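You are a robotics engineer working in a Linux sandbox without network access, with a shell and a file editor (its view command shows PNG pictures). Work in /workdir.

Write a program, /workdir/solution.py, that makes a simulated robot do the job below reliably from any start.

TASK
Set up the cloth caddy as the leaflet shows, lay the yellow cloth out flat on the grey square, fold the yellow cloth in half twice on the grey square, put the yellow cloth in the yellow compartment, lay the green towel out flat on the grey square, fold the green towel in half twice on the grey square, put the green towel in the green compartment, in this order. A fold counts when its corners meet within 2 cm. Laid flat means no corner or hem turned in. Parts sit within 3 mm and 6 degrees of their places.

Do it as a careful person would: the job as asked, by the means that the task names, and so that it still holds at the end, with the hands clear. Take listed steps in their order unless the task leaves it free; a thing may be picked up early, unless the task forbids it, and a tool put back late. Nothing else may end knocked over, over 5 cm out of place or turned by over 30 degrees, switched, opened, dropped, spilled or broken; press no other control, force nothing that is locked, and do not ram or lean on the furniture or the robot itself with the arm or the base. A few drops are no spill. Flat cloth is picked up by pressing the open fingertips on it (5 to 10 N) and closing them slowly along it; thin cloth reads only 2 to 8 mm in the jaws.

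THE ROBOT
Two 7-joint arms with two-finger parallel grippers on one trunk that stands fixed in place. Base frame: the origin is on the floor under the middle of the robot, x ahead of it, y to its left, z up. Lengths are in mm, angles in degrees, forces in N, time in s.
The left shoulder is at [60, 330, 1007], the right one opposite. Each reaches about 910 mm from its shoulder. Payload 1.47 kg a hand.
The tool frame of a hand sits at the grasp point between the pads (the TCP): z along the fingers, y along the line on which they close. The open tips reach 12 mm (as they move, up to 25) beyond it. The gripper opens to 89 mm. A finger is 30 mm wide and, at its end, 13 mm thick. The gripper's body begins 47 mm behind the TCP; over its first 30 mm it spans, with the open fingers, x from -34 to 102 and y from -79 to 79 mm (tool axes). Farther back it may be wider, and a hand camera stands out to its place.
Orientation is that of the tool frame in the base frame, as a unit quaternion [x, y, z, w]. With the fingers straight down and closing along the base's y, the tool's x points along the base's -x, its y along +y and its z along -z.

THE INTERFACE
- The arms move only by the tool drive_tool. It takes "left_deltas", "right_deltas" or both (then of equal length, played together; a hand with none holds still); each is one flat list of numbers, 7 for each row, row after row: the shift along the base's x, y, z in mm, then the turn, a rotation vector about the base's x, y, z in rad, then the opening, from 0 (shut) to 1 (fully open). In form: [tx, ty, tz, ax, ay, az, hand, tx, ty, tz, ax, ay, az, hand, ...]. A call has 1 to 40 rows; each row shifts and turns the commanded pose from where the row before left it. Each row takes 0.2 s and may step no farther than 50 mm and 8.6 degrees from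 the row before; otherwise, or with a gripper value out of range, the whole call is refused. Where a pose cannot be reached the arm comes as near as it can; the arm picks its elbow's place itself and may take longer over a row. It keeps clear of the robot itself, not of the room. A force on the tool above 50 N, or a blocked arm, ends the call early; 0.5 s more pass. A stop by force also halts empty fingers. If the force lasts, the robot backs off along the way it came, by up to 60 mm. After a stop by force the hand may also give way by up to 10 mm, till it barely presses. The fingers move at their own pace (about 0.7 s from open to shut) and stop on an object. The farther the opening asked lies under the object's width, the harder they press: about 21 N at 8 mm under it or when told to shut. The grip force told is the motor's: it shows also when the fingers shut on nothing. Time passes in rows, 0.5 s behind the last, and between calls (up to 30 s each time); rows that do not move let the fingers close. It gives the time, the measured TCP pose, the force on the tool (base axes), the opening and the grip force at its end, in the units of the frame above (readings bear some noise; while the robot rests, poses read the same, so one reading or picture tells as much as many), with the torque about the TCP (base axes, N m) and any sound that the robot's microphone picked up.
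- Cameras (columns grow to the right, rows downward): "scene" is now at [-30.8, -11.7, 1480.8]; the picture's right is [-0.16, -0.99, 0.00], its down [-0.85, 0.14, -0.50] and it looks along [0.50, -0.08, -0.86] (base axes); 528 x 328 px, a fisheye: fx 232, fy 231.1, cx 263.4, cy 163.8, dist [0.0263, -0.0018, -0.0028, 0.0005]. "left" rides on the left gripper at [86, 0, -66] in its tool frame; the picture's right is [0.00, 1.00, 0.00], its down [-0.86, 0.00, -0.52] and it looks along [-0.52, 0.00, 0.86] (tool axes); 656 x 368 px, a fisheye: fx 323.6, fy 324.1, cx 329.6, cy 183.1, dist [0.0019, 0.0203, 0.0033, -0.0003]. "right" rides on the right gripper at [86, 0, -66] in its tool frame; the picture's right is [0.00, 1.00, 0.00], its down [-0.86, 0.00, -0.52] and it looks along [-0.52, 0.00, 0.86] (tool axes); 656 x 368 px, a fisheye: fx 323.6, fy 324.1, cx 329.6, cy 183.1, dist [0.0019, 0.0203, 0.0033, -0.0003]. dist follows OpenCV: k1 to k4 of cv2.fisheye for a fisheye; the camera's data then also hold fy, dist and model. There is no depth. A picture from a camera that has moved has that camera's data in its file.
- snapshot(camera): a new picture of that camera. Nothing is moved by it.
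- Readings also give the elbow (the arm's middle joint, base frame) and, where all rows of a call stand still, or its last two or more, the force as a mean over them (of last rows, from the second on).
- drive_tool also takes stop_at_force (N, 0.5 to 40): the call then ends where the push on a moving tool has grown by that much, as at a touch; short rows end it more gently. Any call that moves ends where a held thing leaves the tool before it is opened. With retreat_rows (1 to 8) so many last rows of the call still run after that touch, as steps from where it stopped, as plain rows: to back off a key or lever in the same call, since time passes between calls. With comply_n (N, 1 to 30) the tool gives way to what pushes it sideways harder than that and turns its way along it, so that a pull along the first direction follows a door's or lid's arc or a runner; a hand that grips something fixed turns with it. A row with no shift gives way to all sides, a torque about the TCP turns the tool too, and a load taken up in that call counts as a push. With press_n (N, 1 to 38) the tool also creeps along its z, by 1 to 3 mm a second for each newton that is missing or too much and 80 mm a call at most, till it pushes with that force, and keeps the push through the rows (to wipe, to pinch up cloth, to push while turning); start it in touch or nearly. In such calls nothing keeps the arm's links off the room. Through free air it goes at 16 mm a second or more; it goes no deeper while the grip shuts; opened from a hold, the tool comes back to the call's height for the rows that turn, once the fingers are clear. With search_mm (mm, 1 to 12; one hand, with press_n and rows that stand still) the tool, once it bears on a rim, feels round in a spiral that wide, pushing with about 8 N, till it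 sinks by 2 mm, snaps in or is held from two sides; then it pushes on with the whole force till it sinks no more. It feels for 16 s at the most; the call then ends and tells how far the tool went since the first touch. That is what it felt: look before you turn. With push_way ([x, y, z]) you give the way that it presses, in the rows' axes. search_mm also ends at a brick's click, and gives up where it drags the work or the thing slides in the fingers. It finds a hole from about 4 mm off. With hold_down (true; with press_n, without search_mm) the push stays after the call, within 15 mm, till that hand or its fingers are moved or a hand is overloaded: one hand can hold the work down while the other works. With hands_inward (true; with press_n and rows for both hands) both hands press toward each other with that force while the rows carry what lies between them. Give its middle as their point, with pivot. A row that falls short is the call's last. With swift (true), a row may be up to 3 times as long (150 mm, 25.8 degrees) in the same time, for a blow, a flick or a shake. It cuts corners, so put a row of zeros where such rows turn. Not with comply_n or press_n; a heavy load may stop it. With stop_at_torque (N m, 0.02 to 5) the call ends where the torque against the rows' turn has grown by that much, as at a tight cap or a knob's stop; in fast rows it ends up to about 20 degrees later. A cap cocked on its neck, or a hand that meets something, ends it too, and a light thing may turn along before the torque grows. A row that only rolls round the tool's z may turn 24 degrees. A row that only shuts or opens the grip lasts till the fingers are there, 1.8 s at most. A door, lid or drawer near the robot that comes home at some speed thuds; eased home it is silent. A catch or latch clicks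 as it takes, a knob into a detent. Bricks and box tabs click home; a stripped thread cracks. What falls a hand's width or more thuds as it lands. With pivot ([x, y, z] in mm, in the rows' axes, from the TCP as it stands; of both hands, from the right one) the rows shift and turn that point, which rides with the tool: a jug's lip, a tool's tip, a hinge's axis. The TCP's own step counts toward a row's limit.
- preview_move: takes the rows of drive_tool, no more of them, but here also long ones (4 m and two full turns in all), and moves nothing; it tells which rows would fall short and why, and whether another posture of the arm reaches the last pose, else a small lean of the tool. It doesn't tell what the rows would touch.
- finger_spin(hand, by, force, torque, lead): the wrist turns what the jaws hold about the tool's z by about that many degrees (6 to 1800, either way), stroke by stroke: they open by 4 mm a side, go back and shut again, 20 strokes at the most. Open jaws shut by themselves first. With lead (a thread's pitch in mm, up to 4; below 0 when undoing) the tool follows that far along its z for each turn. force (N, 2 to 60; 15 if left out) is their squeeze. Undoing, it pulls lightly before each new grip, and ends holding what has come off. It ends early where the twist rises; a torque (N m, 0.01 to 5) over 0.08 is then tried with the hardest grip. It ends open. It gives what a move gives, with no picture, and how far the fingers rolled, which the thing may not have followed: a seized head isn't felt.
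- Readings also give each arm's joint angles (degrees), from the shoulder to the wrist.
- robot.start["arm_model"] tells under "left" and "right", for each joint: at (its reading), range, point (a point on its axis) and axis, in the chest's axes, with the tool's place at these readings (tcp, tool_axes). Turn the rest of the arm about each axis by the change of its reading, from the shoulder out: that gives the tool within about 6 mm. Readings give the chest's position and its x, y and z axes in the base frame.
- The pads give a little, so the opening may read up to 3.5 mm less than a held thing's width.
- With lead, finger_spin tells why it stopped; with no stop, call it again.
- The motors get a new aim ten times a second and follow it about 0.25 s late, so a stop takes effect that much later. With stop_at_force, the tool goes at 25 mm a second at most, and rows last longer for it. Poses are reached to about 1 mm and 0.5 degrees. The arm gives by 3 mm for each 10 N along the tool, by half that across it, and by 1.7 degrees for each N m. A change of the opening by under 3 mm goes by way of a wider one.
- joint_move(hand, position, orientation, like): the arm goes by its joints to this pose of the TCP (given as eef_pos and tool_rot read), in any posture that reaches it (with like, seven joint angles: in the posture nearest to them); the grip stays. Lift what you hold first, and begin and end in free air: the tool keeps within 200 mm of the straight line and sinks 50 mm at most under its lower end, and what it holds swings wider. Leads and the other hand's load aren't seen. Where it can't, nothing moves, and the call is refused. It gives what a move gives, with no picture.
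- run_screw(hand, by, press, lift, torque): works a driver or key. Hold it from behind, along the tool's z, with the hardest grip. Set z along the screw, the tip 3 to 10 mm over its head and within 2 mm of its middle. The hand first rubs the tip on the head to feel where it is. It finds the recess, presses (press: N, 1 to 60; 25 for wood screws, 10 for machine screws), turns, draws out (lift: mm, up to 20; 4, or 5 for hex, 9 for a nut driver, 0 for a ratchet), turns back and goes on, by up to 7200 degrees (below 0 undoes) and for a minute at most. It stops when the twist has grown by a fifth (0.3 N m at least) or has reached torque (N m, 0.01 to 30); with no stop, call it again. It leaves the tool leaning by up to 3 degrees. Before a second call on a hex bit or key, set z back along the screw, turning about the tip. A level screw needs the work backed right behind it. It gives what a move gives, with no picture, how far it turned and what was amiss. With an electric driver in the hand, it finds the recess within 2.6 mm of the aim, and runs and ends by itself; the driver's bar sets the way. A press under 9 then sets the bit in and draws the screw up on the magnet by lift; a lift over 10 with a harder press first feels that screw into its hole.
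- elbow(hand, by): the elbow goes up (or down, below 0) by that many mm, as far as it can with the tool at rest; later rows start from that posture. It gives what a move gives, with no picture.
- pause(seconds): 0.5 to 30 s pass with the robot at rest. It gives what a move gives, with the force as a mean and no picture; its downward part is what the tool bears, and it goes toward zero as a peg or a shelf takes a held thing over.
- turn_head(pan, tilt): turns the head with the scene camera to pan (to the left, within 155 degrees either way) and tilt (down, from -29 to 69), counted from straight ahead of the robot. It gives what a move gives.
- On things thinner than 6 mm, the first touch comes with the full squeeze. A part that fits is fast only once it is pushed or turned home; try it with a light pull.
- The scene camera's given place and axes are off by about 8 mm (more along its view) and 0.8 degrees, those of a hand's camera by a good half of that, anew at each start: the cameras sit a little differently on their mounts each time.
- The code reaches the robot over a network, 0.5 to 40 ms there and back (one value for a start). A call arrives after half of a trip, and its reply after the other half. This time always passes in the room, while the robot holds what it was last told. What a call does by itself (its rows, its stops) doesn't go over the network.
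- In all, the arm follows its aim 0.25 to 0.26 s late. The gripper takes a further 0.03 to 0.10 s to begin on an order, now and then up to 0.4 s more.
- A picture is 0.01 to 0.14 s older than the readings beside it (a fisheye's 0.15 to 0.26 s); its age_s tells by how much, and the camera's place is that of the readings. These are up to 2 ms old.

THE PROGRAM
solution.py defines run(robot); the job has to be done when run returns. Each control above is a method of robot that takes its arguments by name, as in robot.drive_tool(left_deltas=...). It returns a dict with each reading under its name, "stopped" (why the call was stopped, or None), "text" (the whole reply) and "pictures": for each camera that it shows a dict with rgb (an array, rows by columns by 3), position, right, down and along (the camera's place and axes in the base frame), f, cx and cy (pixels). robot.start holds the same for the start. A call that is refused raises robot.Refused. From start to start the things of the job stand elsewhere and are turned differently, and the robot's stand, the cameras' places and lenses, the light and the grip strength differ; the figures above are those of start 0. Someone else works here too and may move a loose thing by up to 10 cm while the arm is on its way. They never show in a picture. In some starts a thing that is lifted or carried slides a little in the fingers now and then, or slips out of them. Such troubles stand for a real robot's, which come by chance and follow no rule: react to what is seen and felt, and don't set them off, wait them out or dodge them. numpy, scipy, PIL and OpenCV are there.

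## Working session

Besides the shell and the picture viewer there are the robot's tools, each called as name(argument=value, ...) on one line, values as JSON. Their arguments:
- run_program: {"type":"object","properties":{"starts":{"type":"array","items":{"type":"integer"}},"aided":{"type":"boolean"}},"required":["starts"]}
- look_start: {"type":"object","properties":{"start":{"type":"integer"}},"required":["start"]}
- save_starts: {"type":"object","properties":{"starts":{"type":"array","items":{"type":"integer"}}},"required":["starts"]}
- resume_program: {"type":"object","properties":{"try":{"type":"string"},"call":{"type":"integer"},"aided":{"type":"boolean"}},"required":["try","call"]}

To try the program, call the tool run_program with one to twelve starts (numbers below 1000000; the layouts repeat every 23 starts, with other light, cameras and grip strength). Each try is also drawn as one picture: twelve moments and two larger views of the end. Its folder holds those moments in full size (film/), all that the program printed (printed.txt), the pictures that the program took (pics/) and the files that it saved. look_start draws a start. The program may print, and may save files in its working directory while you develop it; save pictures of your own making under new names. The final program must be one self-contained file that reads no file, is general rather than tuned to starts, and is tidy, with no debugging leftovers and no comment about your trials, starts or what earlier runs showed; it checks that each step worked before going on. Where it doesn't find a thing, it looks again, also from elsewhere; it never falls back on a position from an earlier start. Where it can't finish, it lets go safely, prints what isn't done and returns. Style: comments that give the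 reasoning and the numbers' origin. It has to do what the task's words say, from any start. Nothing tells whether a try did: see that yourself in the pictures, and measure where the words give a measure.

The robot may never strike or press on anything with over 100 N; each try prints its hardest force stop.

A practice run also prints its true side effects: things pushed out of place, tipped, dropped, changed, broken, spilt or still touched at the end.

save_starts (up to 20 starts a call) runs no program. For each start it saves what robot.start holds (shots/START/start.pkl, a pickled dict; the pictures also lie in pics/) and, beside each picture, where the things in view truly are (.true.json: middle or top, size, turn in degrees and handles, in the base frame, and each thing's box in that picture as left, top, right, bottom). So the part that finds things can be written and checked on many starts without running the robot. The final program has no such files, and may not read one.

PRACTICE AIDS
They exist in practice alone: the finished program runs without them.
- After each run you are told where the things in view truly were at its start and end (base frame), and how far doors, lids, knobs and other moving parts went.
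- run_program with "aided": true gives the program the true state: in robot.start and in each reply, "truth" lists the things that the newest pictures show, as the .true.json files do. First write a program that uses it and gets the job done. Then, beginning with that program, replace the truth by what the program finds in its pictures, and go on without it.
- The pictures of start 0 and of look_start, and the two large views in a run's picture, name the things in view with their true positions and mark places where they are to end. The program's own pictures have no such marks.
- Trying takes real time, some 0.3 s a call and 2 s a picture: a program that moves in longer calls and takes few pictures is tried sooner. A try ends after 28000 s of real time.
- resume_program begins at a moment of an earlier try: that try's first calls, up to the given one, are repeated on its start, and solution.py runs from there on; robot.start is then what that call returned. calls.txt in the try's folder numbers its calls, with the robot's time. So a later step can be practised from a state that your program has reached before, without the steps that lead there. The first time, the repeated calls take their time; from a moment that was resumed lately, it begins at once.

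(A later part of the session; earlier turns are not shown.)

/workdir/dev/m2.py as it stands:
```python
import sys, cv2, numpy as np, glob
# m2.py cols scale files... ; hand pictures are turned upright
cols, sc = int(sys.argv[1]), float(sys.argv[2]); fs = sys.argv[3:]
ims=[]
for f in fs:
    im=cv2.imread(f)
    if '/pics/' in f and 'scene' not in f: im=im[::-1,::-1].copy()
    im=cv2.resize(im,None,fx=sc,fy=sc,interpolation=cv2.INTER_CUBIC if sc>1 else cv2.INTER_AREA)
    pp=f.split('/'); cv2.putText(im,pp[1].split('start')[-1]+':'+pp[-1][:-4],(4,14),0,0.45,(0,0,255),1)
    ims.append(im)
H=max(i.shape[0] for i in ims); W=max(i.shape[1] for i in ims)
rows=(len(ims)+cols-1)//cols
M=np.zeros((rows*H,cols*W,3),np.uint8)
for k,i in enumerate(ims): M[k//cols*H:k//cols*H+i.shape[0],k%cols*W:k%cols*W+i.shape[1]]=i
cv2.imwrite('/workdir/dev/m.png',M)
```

```bash
cd /workdir; for s in 0 1 2 3 4 5 6 7; do echo == $s; grep -v corner runs/010_start$s/log.txt | cut -c1-130; done; python3 dev/m2.py 7 0.5 $(for s in 0 2 4 6 1 3 5 7; do ls runs/010_start$s/top*.png; done)
```

```text
== 0
look 1  call 3 t 6.5 area 21794 centre [547.4, 214.7] rect [149.5, 211.2]
  pinch left [457.4, 217.2, 766.8] [28.6, 0.0, -0.0] open 10.0 t 12.8 15.0
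  lifted [10.0]
look 2 trail call 11 t 27.6 area 27243 centre [508.8, 134.2] rect [239.0, 183.3]
  pinch right [527.8, 57.2, 768.0] [116.8, 0.0, 0.0] open 4.2 t 31.9 39.6
  lifted [2.3]
  stretched 196.43 227.0 [0.2, -1.2, 1.0] [0.3, 1.9, 0.4] 9.2 2.3
look 3 flat call 26 t 59.0 area 57364 centre [627.2, 11.0] rect [254.4, 263.4]
== 1
look 1  call 3 t 6.7 area 28203 centre [791.7, 202.8] rect [227.6, 191.7]
  pinch left [747.2, 105.3, 769.5] [27.7, 6.5, -2.1] open 9.3 t 12.9 17.2
SHORT left [746.2, 104.8, 804.4] [27.7, 6.6, -1.9] [745.1, 105.6, 798.5] 0.34 [0.8, 62.1, 33.3, 58.4, -33.6, 60.5, -120.3]
  lifted [8.2]
look 2 trail call 11 t 29.5 area 33425 centre [489.4, 40.5] rect [272.1, 187.1]
look 3 trail call 15 t 39.9 area 43482 centre [534.0, -30.1] rect [375.3, 171.8]
look 4 trail call 19 t 52.0 area 50273 centre [565.6, 25.2] rect [286.7, 227.7]
  pinch right [472.1, -52.5, 770.7] [192.3, 0.0, 0.0] open 7.0 t 55.1 63.2
  lifted [6.7]
  stretched 211.02 270.5 [-0.4, -1.5, -0.1] [-0.4, 1.5, 0.0] 6.2 5.8
SHORT right [715.0, -237.2, 774.0] [315.0, 15.0, 15.0] [718.0, -237.4, 781.6] 0.83 [-3.9, 41.9, 11.0, 95.7, 15.9, 27.5, -145.1]
SHORT right [718.0, -237.4, 851.6] [315.2, 15.2, 15.8] [713.4, -238.8, 844.2] 0.78 [-3.7, 34.4, 10.4, 96.7, 14.5, 33.7, -141.7]
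look 5 flat call 34 t 86.5 area 35641 centre [696.6, -107.9] rect [254.1, 257.2]
== 2
look 1  call 3 t 6.6 area 31828 centre [543.3, 218.8] rect [161.8, 270.0]
  pinch left [463.8, 166.7, 767.0] [66.1, 0.0, -0.0] open 0.3 t 12.0 20.1
  lifted [0.0]
look 2  call 9 t 24.7 area 31883 centre [550.2, 218.8] rect [267.9, 166.8]
  pinch left [428.6, 258.3, 765.9] [151.5, 0.0, -0.0] open 3.0 t 27.9 36.4
  lifted [3.0]
look 3 trail call 17 t 47.9 area 28154 centre [593.9, 40.9] rect [174.6, 268.3]
  pinch right [664.1, -4.2, 766.9] [154.9, 0.0, 0.0] open 4.9 t 52.0 59.5
SHORT right [663.0, -5.1, 801.0] [155.0, -0.3, 0.1] [662.9, -5.8, 795.0] 0.16 [28.2, 54.8, 0.0, 63.0, 0.3, 62.2, 53.0]
  lifted [2.3]
  stretched 239.6 254.5 [0.5, -1.5, 0.3] [-0.6, 2.2, -0.2] 3.0 2.3
look 4 flat call 32 t 80.0 area 52088 centre [645.6, -77.3] rect [215.3, 286.6]
== 3
look 1  call 3 t 6.7 area 26634 centre [785.0, 254.3] rect [227.6, 186.6]
  pinch left [738.1, 158.2, 767.3] [26.1, 0.0, -0.0] open 7.0 t 13.3 16.2
  lifted [7.0]
look 2 trail call 11 t 29.1 area 24505 centre [499.4, 97.6] rect [124.3, 256.3]
  pinch right [511.3, 10.7, 774.8] [110.1, 0.0, 0.0] open 8.1 t 33.3 36.0
  lifted [7.8]
  stretched 201.76 225.4 [0.7, -2.0, 0.0] [0.8, 1.0, -0.6] 5.8 7.8
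look 3 flat call 26 t 53.9 area 34911 centre [669.5, -94.8] rect [367.8, 179.7]
== 4
look 1  call 3 t 6.5 area 30060 centre [563.7, 287.9] rect [260.2, 156.5]
  pinch left [646.1, 346.3, 766.2] [246.6, 0.0, 0.0] open 2.4 t 11.5 19.0
  lifted [2.4]
look 2 trail call 11 t 31.6 area 28127 centre [534.4, 49.9] rect [159.9, 260.6]
  pinch right [476.7, -3.7, 768.8] [208.9, 0.0, 0.0] open 5.0 t 35.7 43.8
  lifted [2.9]
  stretched 214.3 218.8 [-0.5, -0.3, -0.5] [0.7, 0.6, -0.6] 2.2 2.9
look 3 flat call 26 t 65.0 area 40158 centre [638.9, -49.9] rect [229.5, 246.4]
== 5
look 1  call 3 t 6.9 area 24971 centre [791.5, 356.2] rect [221.0, 175.6]
  pinch left [723.7, 292.2, 768.2] [222.1, 0.0, -0.0] open 5.3 t 11.8 15.2
  lifted [5.3]
look 2  call 14 t 29.2 area 35447 centre [568.9, 136.5] rect [368.3, 145.5]
  pinch left [563.0, -5.5, 768.4] [94.4, 0.0, -0.0] open 5.5 t 34.5 38.5
  lifted [4.9]
look 3 trail call 22 t 50.1 area 33726 centre [499.7, 162.8] rect [192.9, 281.8]
  pinch right [569.8, 126.9, 768.4] [152.2, 0.0, 0.0] open 4.2 t 53.8 57.7
  lifted [4.2]
  stretched 177.13 212.7 [0.6, -1.0, 0.2] [0.7, 1.6, -0.3] 4.9 4.7
look 4 flat call 37 t 75.4 area 62920 centre [624.4, 38.7] rect [249.6, 282.8]
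== 6
look 1  call 3 t 6.5 area 28581 centre [554.8, 144.5] rect [172.3, 235.2]
  pinch left [455.4, 164.0, 767.2] [30.5, 0.0, -0.0] open 3.7 t 12.7 20.0
  lifted [3.8]
look 2 trail call 11 t 33.0 area 18417 centre [530.0, 53.7] rect [111.0, 243.7]
  pinch right [561.7, -18.6, 768.6] [151.1, 0.0, 0.0] open 1.7 t 36.4 44.5
  lifted [0.2]
look 3 trail call 19 t 57.0 area 27908 centre [523.4, 20.1] rect [187.7, 216.0]
look 4 trail call 23 t 69.1 area 17990 centre [538.3, 54.8] rect [223.9, 131.9]
  pinch right [483.7, -6.1, 767.5] [198.9, 0.0, 0.0] open 4.0 t 72.4 80.7
  lifted [2.1]
SHORT left [560.0, -29.3, 1070.0] [225.0, 10.0, -15.0] [560.7, -26.8, 1063.1] 0.14 [16.4, 14.3, 19.4, 89.8, 2.2, 59.9, 78.5]
  stretched 161.38 221.5 [-0.2, -0.6, 0.4] [0.4, -0.1, -0.4] 0.0 2.1
look 5 flat call 38 t 103.5 area 24555 centre [562.7, -189.6] rect [277.5, 142.7]
== 7
look 1  call 3 t 6.9 area 29689 centre [790.8, 271.0] rect [229.1, 192.0]
  pinch left [727.9, 192.4, 767.9] [230.0, 0.0, -0.0] open 5.3 t 11.0 13.5
  lifted [5.3]
look 2  call 14 t 27.1 area 33090 centre [560.7, 66.5] rect [306.5, 176.3]
  pinch left [627.3, -18.0, 776.2] [197.1, 0.0, -0.0] open 4.0 t 30.4 34.4
  lifted [3.9]
look 3 trail call 22 t 45.0 area 28959 centre [527.6, 107.1] rect [150.8, 280.3]
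  pinch right [594.8, 37.5, 770.8] [138.4, 0.0, 0.0] open 14.4 t 49.5 53.1
  lifted [13.3]
  stretched 181.19 184.2 [-0.5, -2.3, 0.7] [-0.4, 1.0, -0.2] 3.9 12.8
look 4 flat call 37 t 71.1 area 32210 centre [660.9, -50.4] rect [178.0, 240.1]
```

View /workdir/dev/m.png

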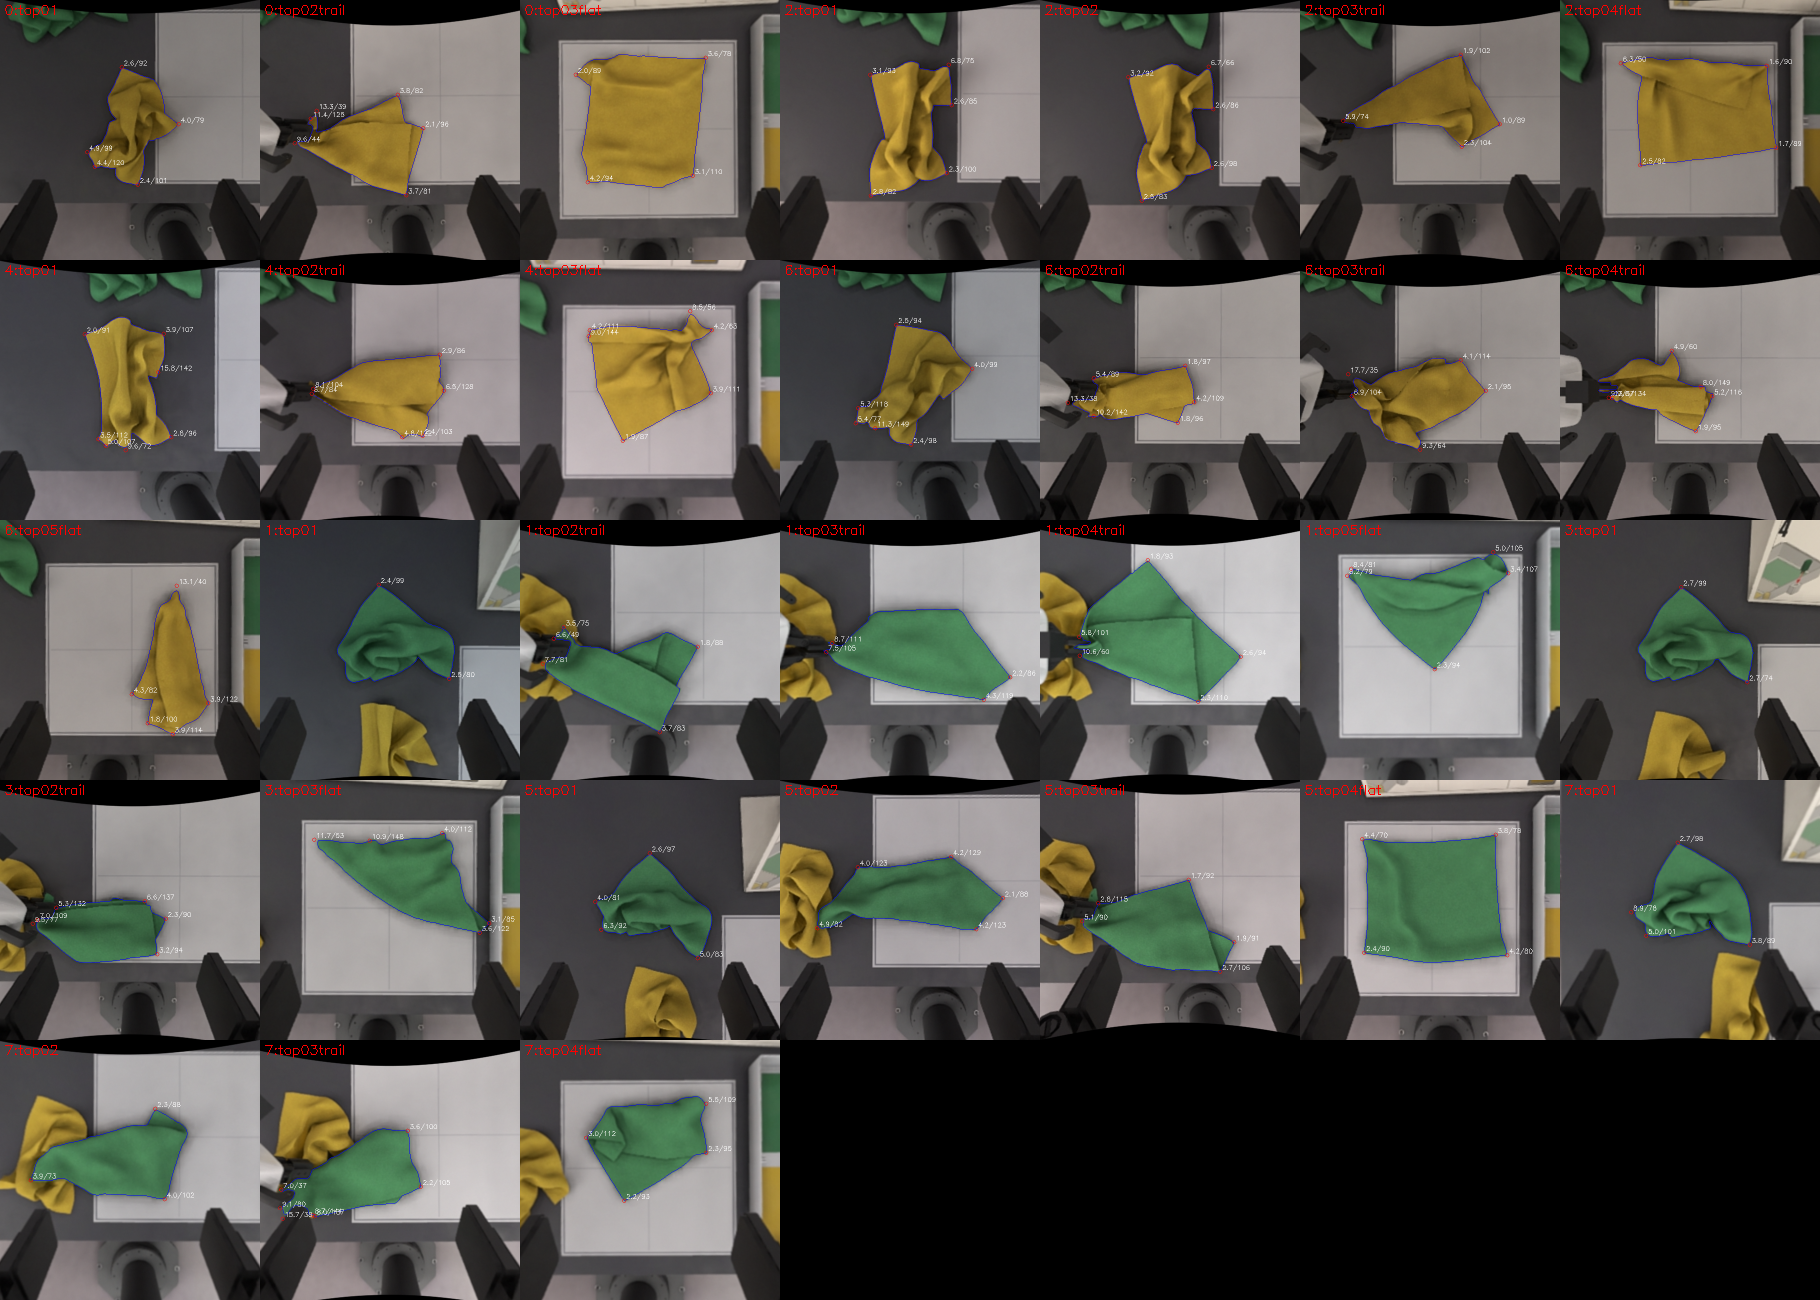

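```bash
cd /workdir; python3 - <<'E'
import cv2, glob, numpy as np, pickle
rows=[]
for s in (0,2,5,4):
    fs=sorted(glob.glob(f'runs/010_start{s}/pics/*.png'))[-3:]
    a=[cv2.resize(cv2.imread(f)[40:220,160:380],None,fx=2.2,fy=2.2,interpolation=cv2.INTER_CUBIC) for f in fs[:2]]
    c=cv2.resize(cv2.imread(fs[2])[20:300,170:490],(452,396),interpolation=cv2.INTER_CUBIC)
    rows.append(np.hstack(a+[c]))
cv2.imwrite('dev/m.png',np.vstack(rows))
for s in (0,2,5):
    r=pickle.load(open(sorted(glob.glob(f'runs/010_start{s}/snap*.pkl'))[-1],'rb')); print([t for t in r['truth'] if 'corners' in t])
E
```

```text
[{'name': 'yellow cloth', 'centre': [625.0, 20.0, 745.0], 'corners': [[746.0, -118.0, 741.0], [736.0, 114.0, 742.0], [508.0, 114.0, 747.0], [512.0, -88.0, 747.0]], 'top_z': 770.0}, {'name': 'green towel', 'centre': [786.0, 354.0, 759.0], 'corners': [[826.0, 240.0, 750.0], [895.0, 410.0, 743.0], [755.0, 453.0, 755.0], [755.0, 224.0, 746.0]], 'top_z': 797.0}]
[{'name': 'yellow cloth', 'centre': [661.0, -73.0, 744.0], 'corners': [[566.0, -229.0, 741.0], [728.0, -203.0, 757.0], [738.0, 84.0, 745.0], [532.0, 45.0, 742.0]], 'top_z': 772.0}, {'name': 'green towel', 'centre': [789.0, 264.0, 757.0], 'corners': [[774.0, 146.0, 745.0], [920.0, 263.0, 743.0], [792.0, 373.0, 753.0], [700.0, 158.0, 744.0]], 'top_z': 798.0}]
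[{'name': 'yellow cloth', 'centre': [558.0, 360.0, 758.0], 'corners': [[649.0, 309.0, 744.0], [681.0, 402.0, 742.0], [519.0, 446.0, 744.0], [454.0, 304.0, 741.0]], 'top_z': 798.0}, {'name': 'green towel', 'centre': [612.0, 44.0, 745.0], 'corners': [[514.0, -100.0, 746.0], [751.0, -82.0, 745.0], [741.0, 182.0, 748.0], [518.0, 176.0, 743.0]], 'top_z': 760.0}]
```

View /workdir/dev/m.png

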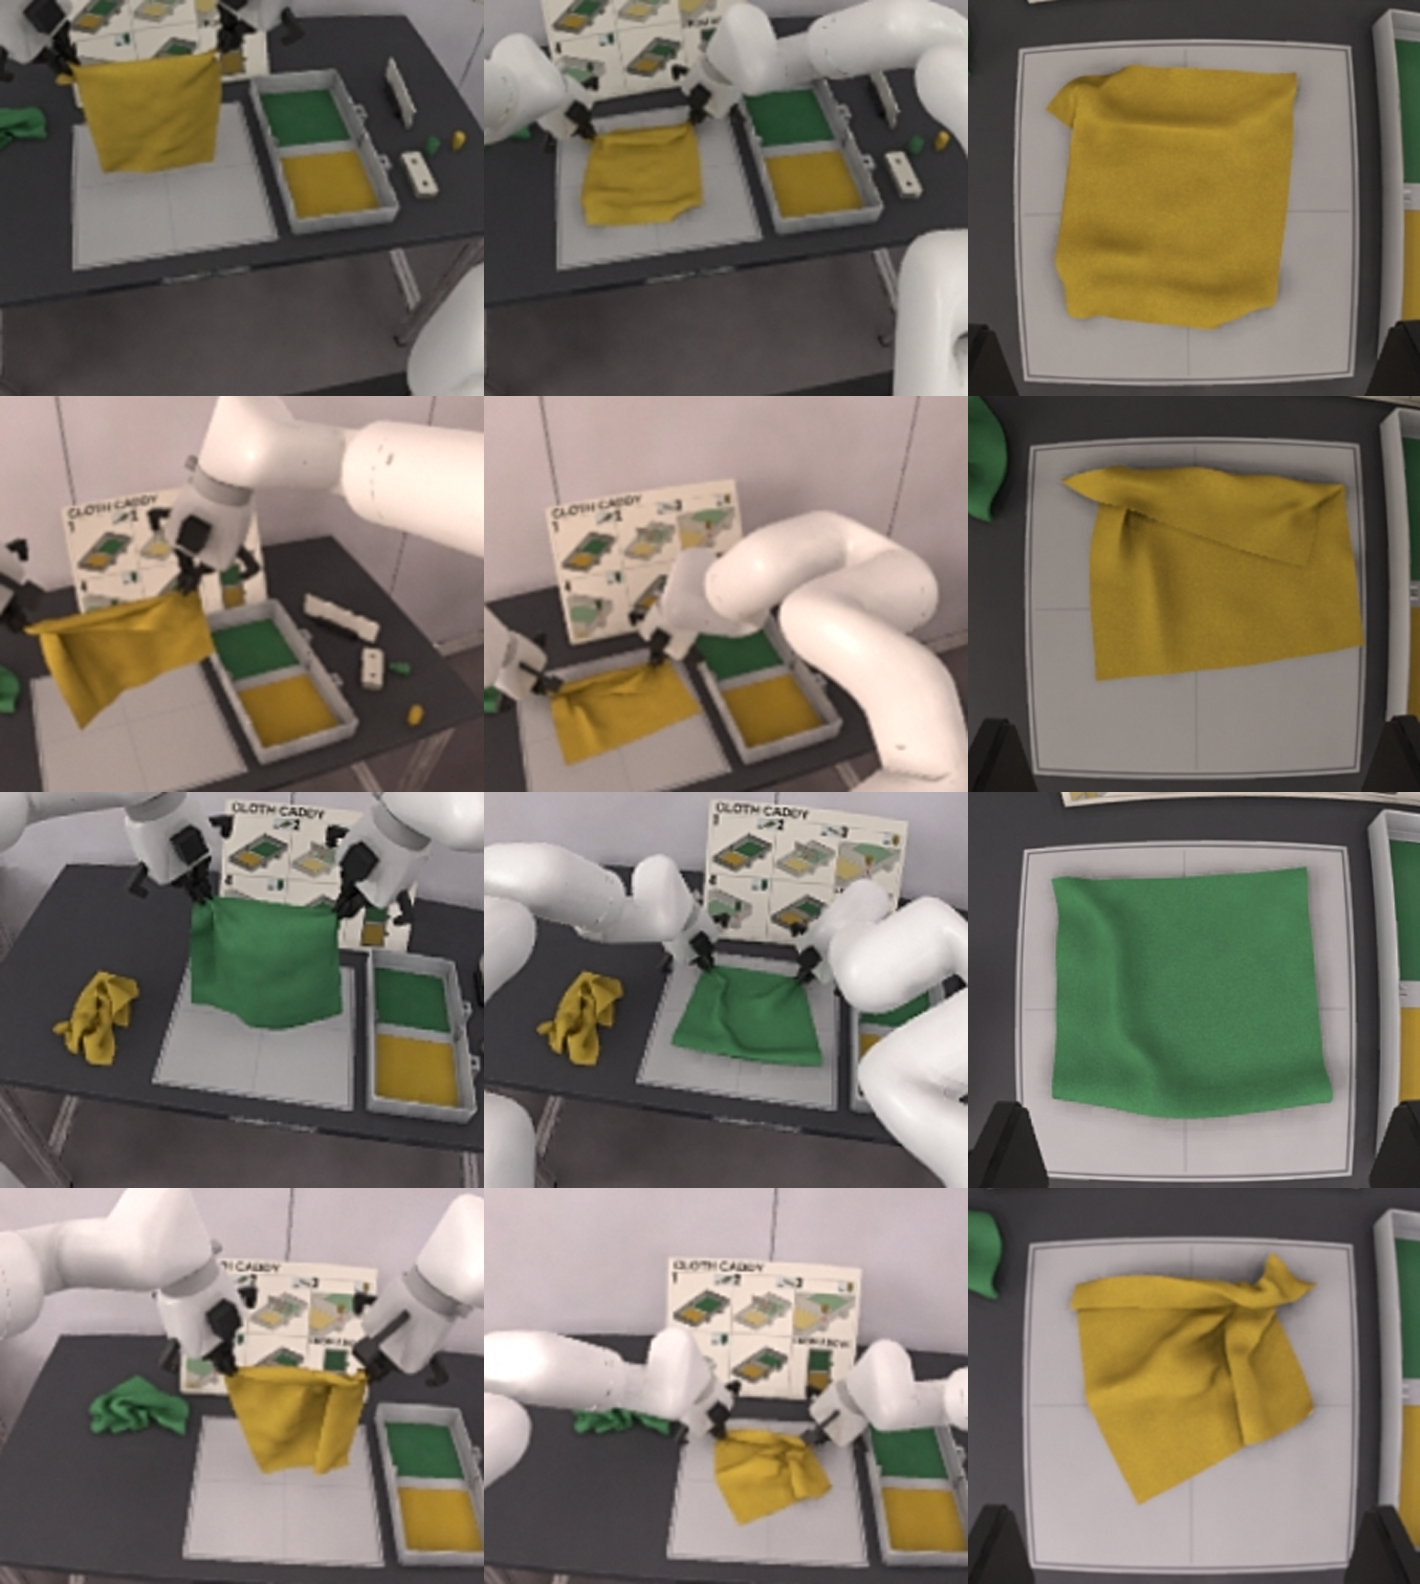

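```bash
cd /workdir; ls; ls dev runs; cat dev/base.py dev/vis.py
```

```text
__pycache__
dev
pics
runs
shots
solution.py
start0
dev:
base.py
cl.py
e1.py
e2.py
e3.py
e4.py
e5.py
e6.py
kin.py
m.png
m2.py
mk.sh
mont.py
scenes0.png
scenes1.png
summ.py
t.png
t1.py
vis.py

runs:
003_start0
004_start0
005_start0
005_start1
005_start3
005_start4
006_start0
006_start1
006_start2
006_start3
006_start4
006_start5
006_start6
006_start7
007_start0
007_start1
007_start15
007_start2
007_start22
007_start5
007_start6
007_start7
008_start0
008_start1
008_start2
008_start3
008_start4
008_start5
008_start6
008_start7
009_start0
009_start1
009_start2
009_start3
009_start4
009_start5
009_start6
009_start7
010_start0
010_start1
010_start2
010_start3
010_start4
010_start5
010_start6
010_start7
import numpy as np, cv2, pickle, json
from scipy.spatial.transform import Rotation as Rot
L, R = 'left', 'right'
SIDE = {L: 1, R: -1}
TABLE = 740.0
def A(*v): return np.array(v, float)
def unit(v): return np.asarray(v, float) / (np.linalg.norm(v) + 1e-12)
def heading(a): return A(np.cos(np.radians(a)), np.sin(np.radians(a)), 0)
def bearing(v): return float(np.degrees(np.arctan2(v[1], v[0])))
UP = A(0, 0, 1)
def att(yaw, lean=0.0, way=0.0):
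    return np.r_[yaw, lean * heading(way)[:2]]
def rot(a):
    return Rot.from_rotvec(np.radians([a[2], -a[1], 0])) * Rot.from_euler('z', a[0], degrees=True) * Rot.from_quat([0, 1, 0, 0])
def att_of(r, near):
    z = r.apply(UP); lean = np.degrees(np.arccos(np.clip(-z[2], -1, 1)))
    a = att(0, lean, bearing(z))
    yaw = bearing(-(rot(a) * Rot.from_quat([0, 1, 0, 0]).inv()).inv().apply(r.apply(A(1, 0, 0))))
    a[0] = near + (yaw - near + 180) % 360 - 180
    return a
LOG = open('log.txt', 'a')
def log(*a):
    print(*[np.round(x, 1).tolist() if isinstance(x, np.ndarray) else round(x, 2) if isinstance(x, float) else x for x in a], file=LOG, flush=True)

class Bot:
    def __init__(s, robot):
        s.r = robot; s.last = robot.start; s.p = {}; s.a = {}; s.g = {}
        for h in (L, R):
            j = s.last[h + '_joint angles']; p = np.array(s.last[h + '_eef_pos'])
            az = bearing(p - A(60, 330 * SIDE[h], 0))
            s.a[h] = att(180 + az + SIDE[h] * j[6]); s.sync(h)
            o = s.last[h + '_opening']
            s.g[h] = 1.0 if o > 85 else 0.0 if o < 16 else o / 89
        s.n = 0; s.calls = 0
    def pos(s, h): return np.array(s.last[h + '_eef_pos'])
    def sync(s, h):
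        s.p[h] = s.pos(h); s.a[h] = att_of(Rot.from_quat(s.last[h + '_tool_rot']), s.a[h][0])
    def call(s, name, **kw):
        s.calls += 1
        rep = getattr(s.r, name)(**kw)
        if 'left_eef_pos' in rep: s.last = rep
        return rep
    def path(s, ways, step=48.0, turn=8.3, hold=0, **kw):
        """ways: list of {hand: (p, att, grip)}"""
        hands = sorted({h for w in ways for h in w}); rows = {h: [] for h in hands}
        for w in ways:
            tg = {}
            for h in hands:
                p, a, g = (list(w.get(h, ())) + [None] * 3)[:3]
                tg[h] = (s.p[h] if p is None else np.array(p, float), s.a[h] if a is None else np.array(a, float), s.g[h] if g is None else g)
            n = w.get('n', 1) if False else 1
            st = step
            n = max([1] + [int(np.ceil(np.linalg.norm(tg[h][0] - s.p[h]) / st - 1e-6)) for h in hands])
            while True:
                rs = {h: [rot(s.a[h] + (tg[h][1] - s.a[h]) * k / n) for k in range(n + 1)] for h in hands}
                dr = {h: [(rs[h][k + 1] * rs[h][k].inv()).as_rotvec() for k in range(n)] for h in hands}
                worst = max(np.degrees(np.linalg.norm(v)) for h in hands for v in dr[h])
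                if worst <= turn: break
                n = max(n + 1, int(n * worst / turn))
            for h in hands:
                rows[h] += [[*((tg[h][0] - s.p[h]) / n), *v, tg[h][2]] for v in dr[h]]
                s.p[h], s.a[h], s.g[h] = tg[h]
        for h in hands: rows[h] += [[0] * 6 + [s.g[h]]] * hold
        return s.rows(rows, **kw)
    def rows(s, rows, **kw):
        n = len(next(iter(rows.values())))
        for k in range(0, n, 40):
            rep = s.call('drive_tool', **{h + '_deltas': [float(x) for r in rows[h][k:k + 40] for x in r] for h in rows}, **kw)
            if rep['stopped']:
                if 'as much as was asked' not in rep['stopped']: log('STOP', rep['stopped'])
                break
        for h in rows:
            e = np.linalg.norm(s.pos(h) - s.p[h]); ea = np.degrees((Rot.from_quat(rep[h + '_tool_rot']) * rot(s.a[h]).inv()).magnitude())
            if (e > 6 or ea > 3) and not rep['stopped'] and 'press_n' not in kw: log('SHORT', h, s.p[h], s.a[h], s.pos(h), float(ea), rep[h + '_joint angles'])
            if rep['stopped'] or e > 6 or ea > 3: s.sync(h)
        return rep
    def go(s, **kw):
        w = {h: kw.pop(h) for h in (L, R) if h in kw}
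        return s.path([w], **kw)
    def move(s, h, p=None, a=None, g=None, **kw): return s.path([{h: (p, a, g)}], **kw)
    def grip(s, h, g, n=3):
        hs = [h] if isinstance(h, str) else h
        for k in hs: s.g[k] = g
        return s.rows({k: [[0] * 6 + [g]] * n for k in hs})
    def snap(s, cam, name=None):
        rep = s.call('snapshot', camera=cam)
        s.n += 1; s.truth = rep.get('truth', [])
        pickle.dump(dict(rep, state={k: v for k, v in s.last.items() if k not in ('pictures', 'text', 'truth')}), open(f'snap_{s.n:03d}_{name or cam}.pkl', 'wb'))
        return rep['pictures'][cam]
    def true(s, name, cam=None):
        if cam: s.snap(cam)
        for t in s.truth:
            if t['name'] == name: return t
    def corners(s, name, cam='scene'):
        t = s.true(name, cam)
        c = np.array(t['corners']); log('t=%.0f call=%d' % (s.last['time'], s.calls), 'corners', c.astype(int).tolist(), 'top', t['top_z'], 'open', s.last['left_opening'], s.last['right_opening'])
        return c

from scipy import ndimage as ndi
class View:
    def __init__(s, pic):
        s.rgb = np.asarray(pic['rgb']); s.c = np.array(pic['position'], float)
        M = np.array([pic['right'], pic['down'], pic['along']], float).T
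        u, _, vt = np.linalg.svd(M); s.M = u @ vt
        s.f = A(pic['f'], pic['fy']); s.o = A(pic['cx'], pic['cy']); s.k = np.array(pic['dist'], float)
    def bend(s, t):
        t2 = t * t
        return t * (1 + t2 * (s.k[0] + t2 * (s.k[1] + t2 * (s.k[2] + t2 * s.k[3]))))
    def project(s, P):
        q = (np.asarray(P, float) - s.c) @ s.M
        r = np.hypot(q[..., 0], q[..., 1]) + 1e-9
        return q[..., :2] * (s.bend(np.minimum(np.arctan2(r, q[..., 2]), 1.7)) / r)[..., None] * s.f + s.o
    def ray(s, px):
        d = (np.asarray(px, float) - s.o) / s.f
        r = np.hypot(d[..., 0], d[..., 1]) + 1e-9; t = r.copy()
        for _ in range(6): t = t - (s.bend(t) - r)
        return np.concatenate([d * (np.sin(t) / r)[..., None], np.cos(t)[..., None]], -1) @ s.M.T
    def onto(s, px, z):
        d = s.ray(px)
        return s.c + d * ((z - s.c[2]) / d[..., 2])[..., None]
    def plan(s, grid, z, img=None):
        px = s.project(grid.points(z)).astype(np.float32)
        return cv2.remap(s.rgb if img is None else img, px[..., 0], px[..., 1], cv2.INTER_LINEAR)
class Grid:
    """top view: up is +x, left is +y"""
    def __init__(s, centre, half, mm=1.0):
        s.c = np.array(centre[:2], float); s.mm = mm; s.h = np.round(np.broadcast_to(half, 2) / mm).astype(int)
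    def points(s, z):
        r, c = np.mgrid[:2 * s.h[0] + 1, :2 * s.h[1] + 1]
        return np.dstack([s.xy(np.dstack([c, r])), np.full(r.shape, float(z))])
    def xy(s, px): return s.c - (np.asarray(px, float)[..., ::-1] - s.h) * s.mm
    def px(s, xy): return ((s.c - np.asarray(xy, float)[..., :2]) / s.mm + s.h)[..., ::-1]
def colourness(rgb, colour):
    r, g, b = np.moveaxis(rgb.astype(np.float32), -1, 0)
    if colour == 'yellow': return np.where((g > 0.62 * r) & (r > 0.95 * g), (np.minimum(r, 1.2 * g) - b) / (r + 12), 0) / 0.8
    return (g - np.maximum(r, b * 0.9)) / (g + 10) / 0.42
def outline(mask, grid):
    cs, _ = cv2.findContours(mask.astype(np.uint8), cv2.RETR_EXTERNAL, cv2.CHAIN_APPROX_NONE)
    c = grid.xy(max(cs, key=cv2.contourArea)[:, 0])
    if np.sum(c[:, 0] * np.roll(c[:, 1], -1) - c[:, 1] * np.roll(c[:, 0], -1)) < 0: c = c[::-1]
    c = ndi.gaussian_filter1d(c, 1.0, axis=0, mode='wrap')
    c = np.vstack([c, c[:1]]); d = np.r_[0, np.cumsum(np.linalg.norm(np.diff(c, axis=0), axis=1))]
    t = np.arange(0, d[-1], 1.0)
    return np.c_[np.interp(t, d, c[:, 0]), np.interp(t, d, c[:, 1])]
def cross2(a, b): return a[..., 0] * b[..., 1] - a[..., 1] * b[..., 0]
def line_fit(P):
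    m = P.mean(0); u, sv, vt = np.linalg.svd(P - m, full_matrices=False)
    d = vt[0] if vt[0] @ (P[-1] - P[0]) > 0 else -vt[0]
    return m, d, sv[1] / np.sqrt(len(P))
def find_corners(c, arm=26):
    n = len(c); k = 10
    a, b = np.roll(c, k, 0) - c, np.roll(c, -k, 0) - c
    turn = 180 - np.degrees(np.arctan2(cross2(b, a), (a * b).sum(1))) % 360
    out = []
    for i in np.flatnonzero((turn > 40) & (turn == ndi.maximum_filter1d(turn, 17, mode='wrap'))):
        m1, d1, e1 = line_fit(c[(i - np.arange(4, arm)) % n]); m2, d2, e2 = line_fit(c[(i + np.arange(4, arm)) % n])
        ang = np.degrees(np.arctan2(cross2(d2, d1), d1 @ d2)) % 360
        if not 25 < ang < 150: continue
        tip = m1 + d1 * cross2(m2 - m1, d2) / cross2(d1, d2)
        gap = np.linalg.norm(c[(i + np.arange(-5, 6)) % n] - tip, axis=1).min()
        out.append(dict(i=i, tip=tip, inward=unit(d1 + d2), angle=ang, gap=gap, rough=max(e1, e2), d1=d1, d2=d2,
                        cost=abs(ang - 90) / 15 + gap / 1.2 + max(e1, e2) / 0.4))
    return sorted(out, key=lambda q: q['cost'])
def cloth_mask(v, grid, colour, near, z=742):
    m = v.plan(grid, z, colourness(cv2.GaussianBlur(v.rgb, (0, 0), 0.6), colour)) > 0.5
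    m = cv2.morphologyEx(m.astype(np.uint8), cv2.MORPH_OPEN, np.ones((2, 2), np.uint8)) if False else m
    lab, n = ndi.label(m)
    best = None
    for k in range(1, n + 1):
        ar = (lab == k).sum() * grid.mm ** 2
        if ar < 2500: continue
        d = np.linalg.norm(grid.xy(np.argwhere(lab == k).mean(0)[::-1]) - near[:2])
        if best is None or d < best[0]: best = (d, k)
    return None if best is None else ndi.binary_fill_holes(lab == best[1])
CAM = A(86, 0, -66)
def over(p, height, yaw=180, extra=0):
    """pose from which the hand camera looks down on p"""
    a = att(yaw, 29 + extra, yaw + 180)
    return A(p[0], p[1], TABLE + height) - rot(a).apply(CAM), a
def draw(v, grid, m, cs, name):
    im = v.plan(grid, 742)[..., ::-1].copy()
    if m is not None:
        k, _ = cv2.findContours(m.astype(np.uint8), cv2.RETR_EXTERNAL, cv2.CHAIN_APPROX_NONE); cv2.drawContours(im, k, -1, (255, 0, 0), 1)
    for q in cs:
        p = tuple(int(x) for x in grid.px(q['tip'])); cv2.circle(im, p, 4, (0, 0, 255), 1)
        cv2.putText(im, '%.1f/%d' % (q['cost'], q['angle']), (p[0] + 4, p[1] - 4), 0, 0.42, (255, 255, 255), 1)
    cv2.imwrite(name, im)
```

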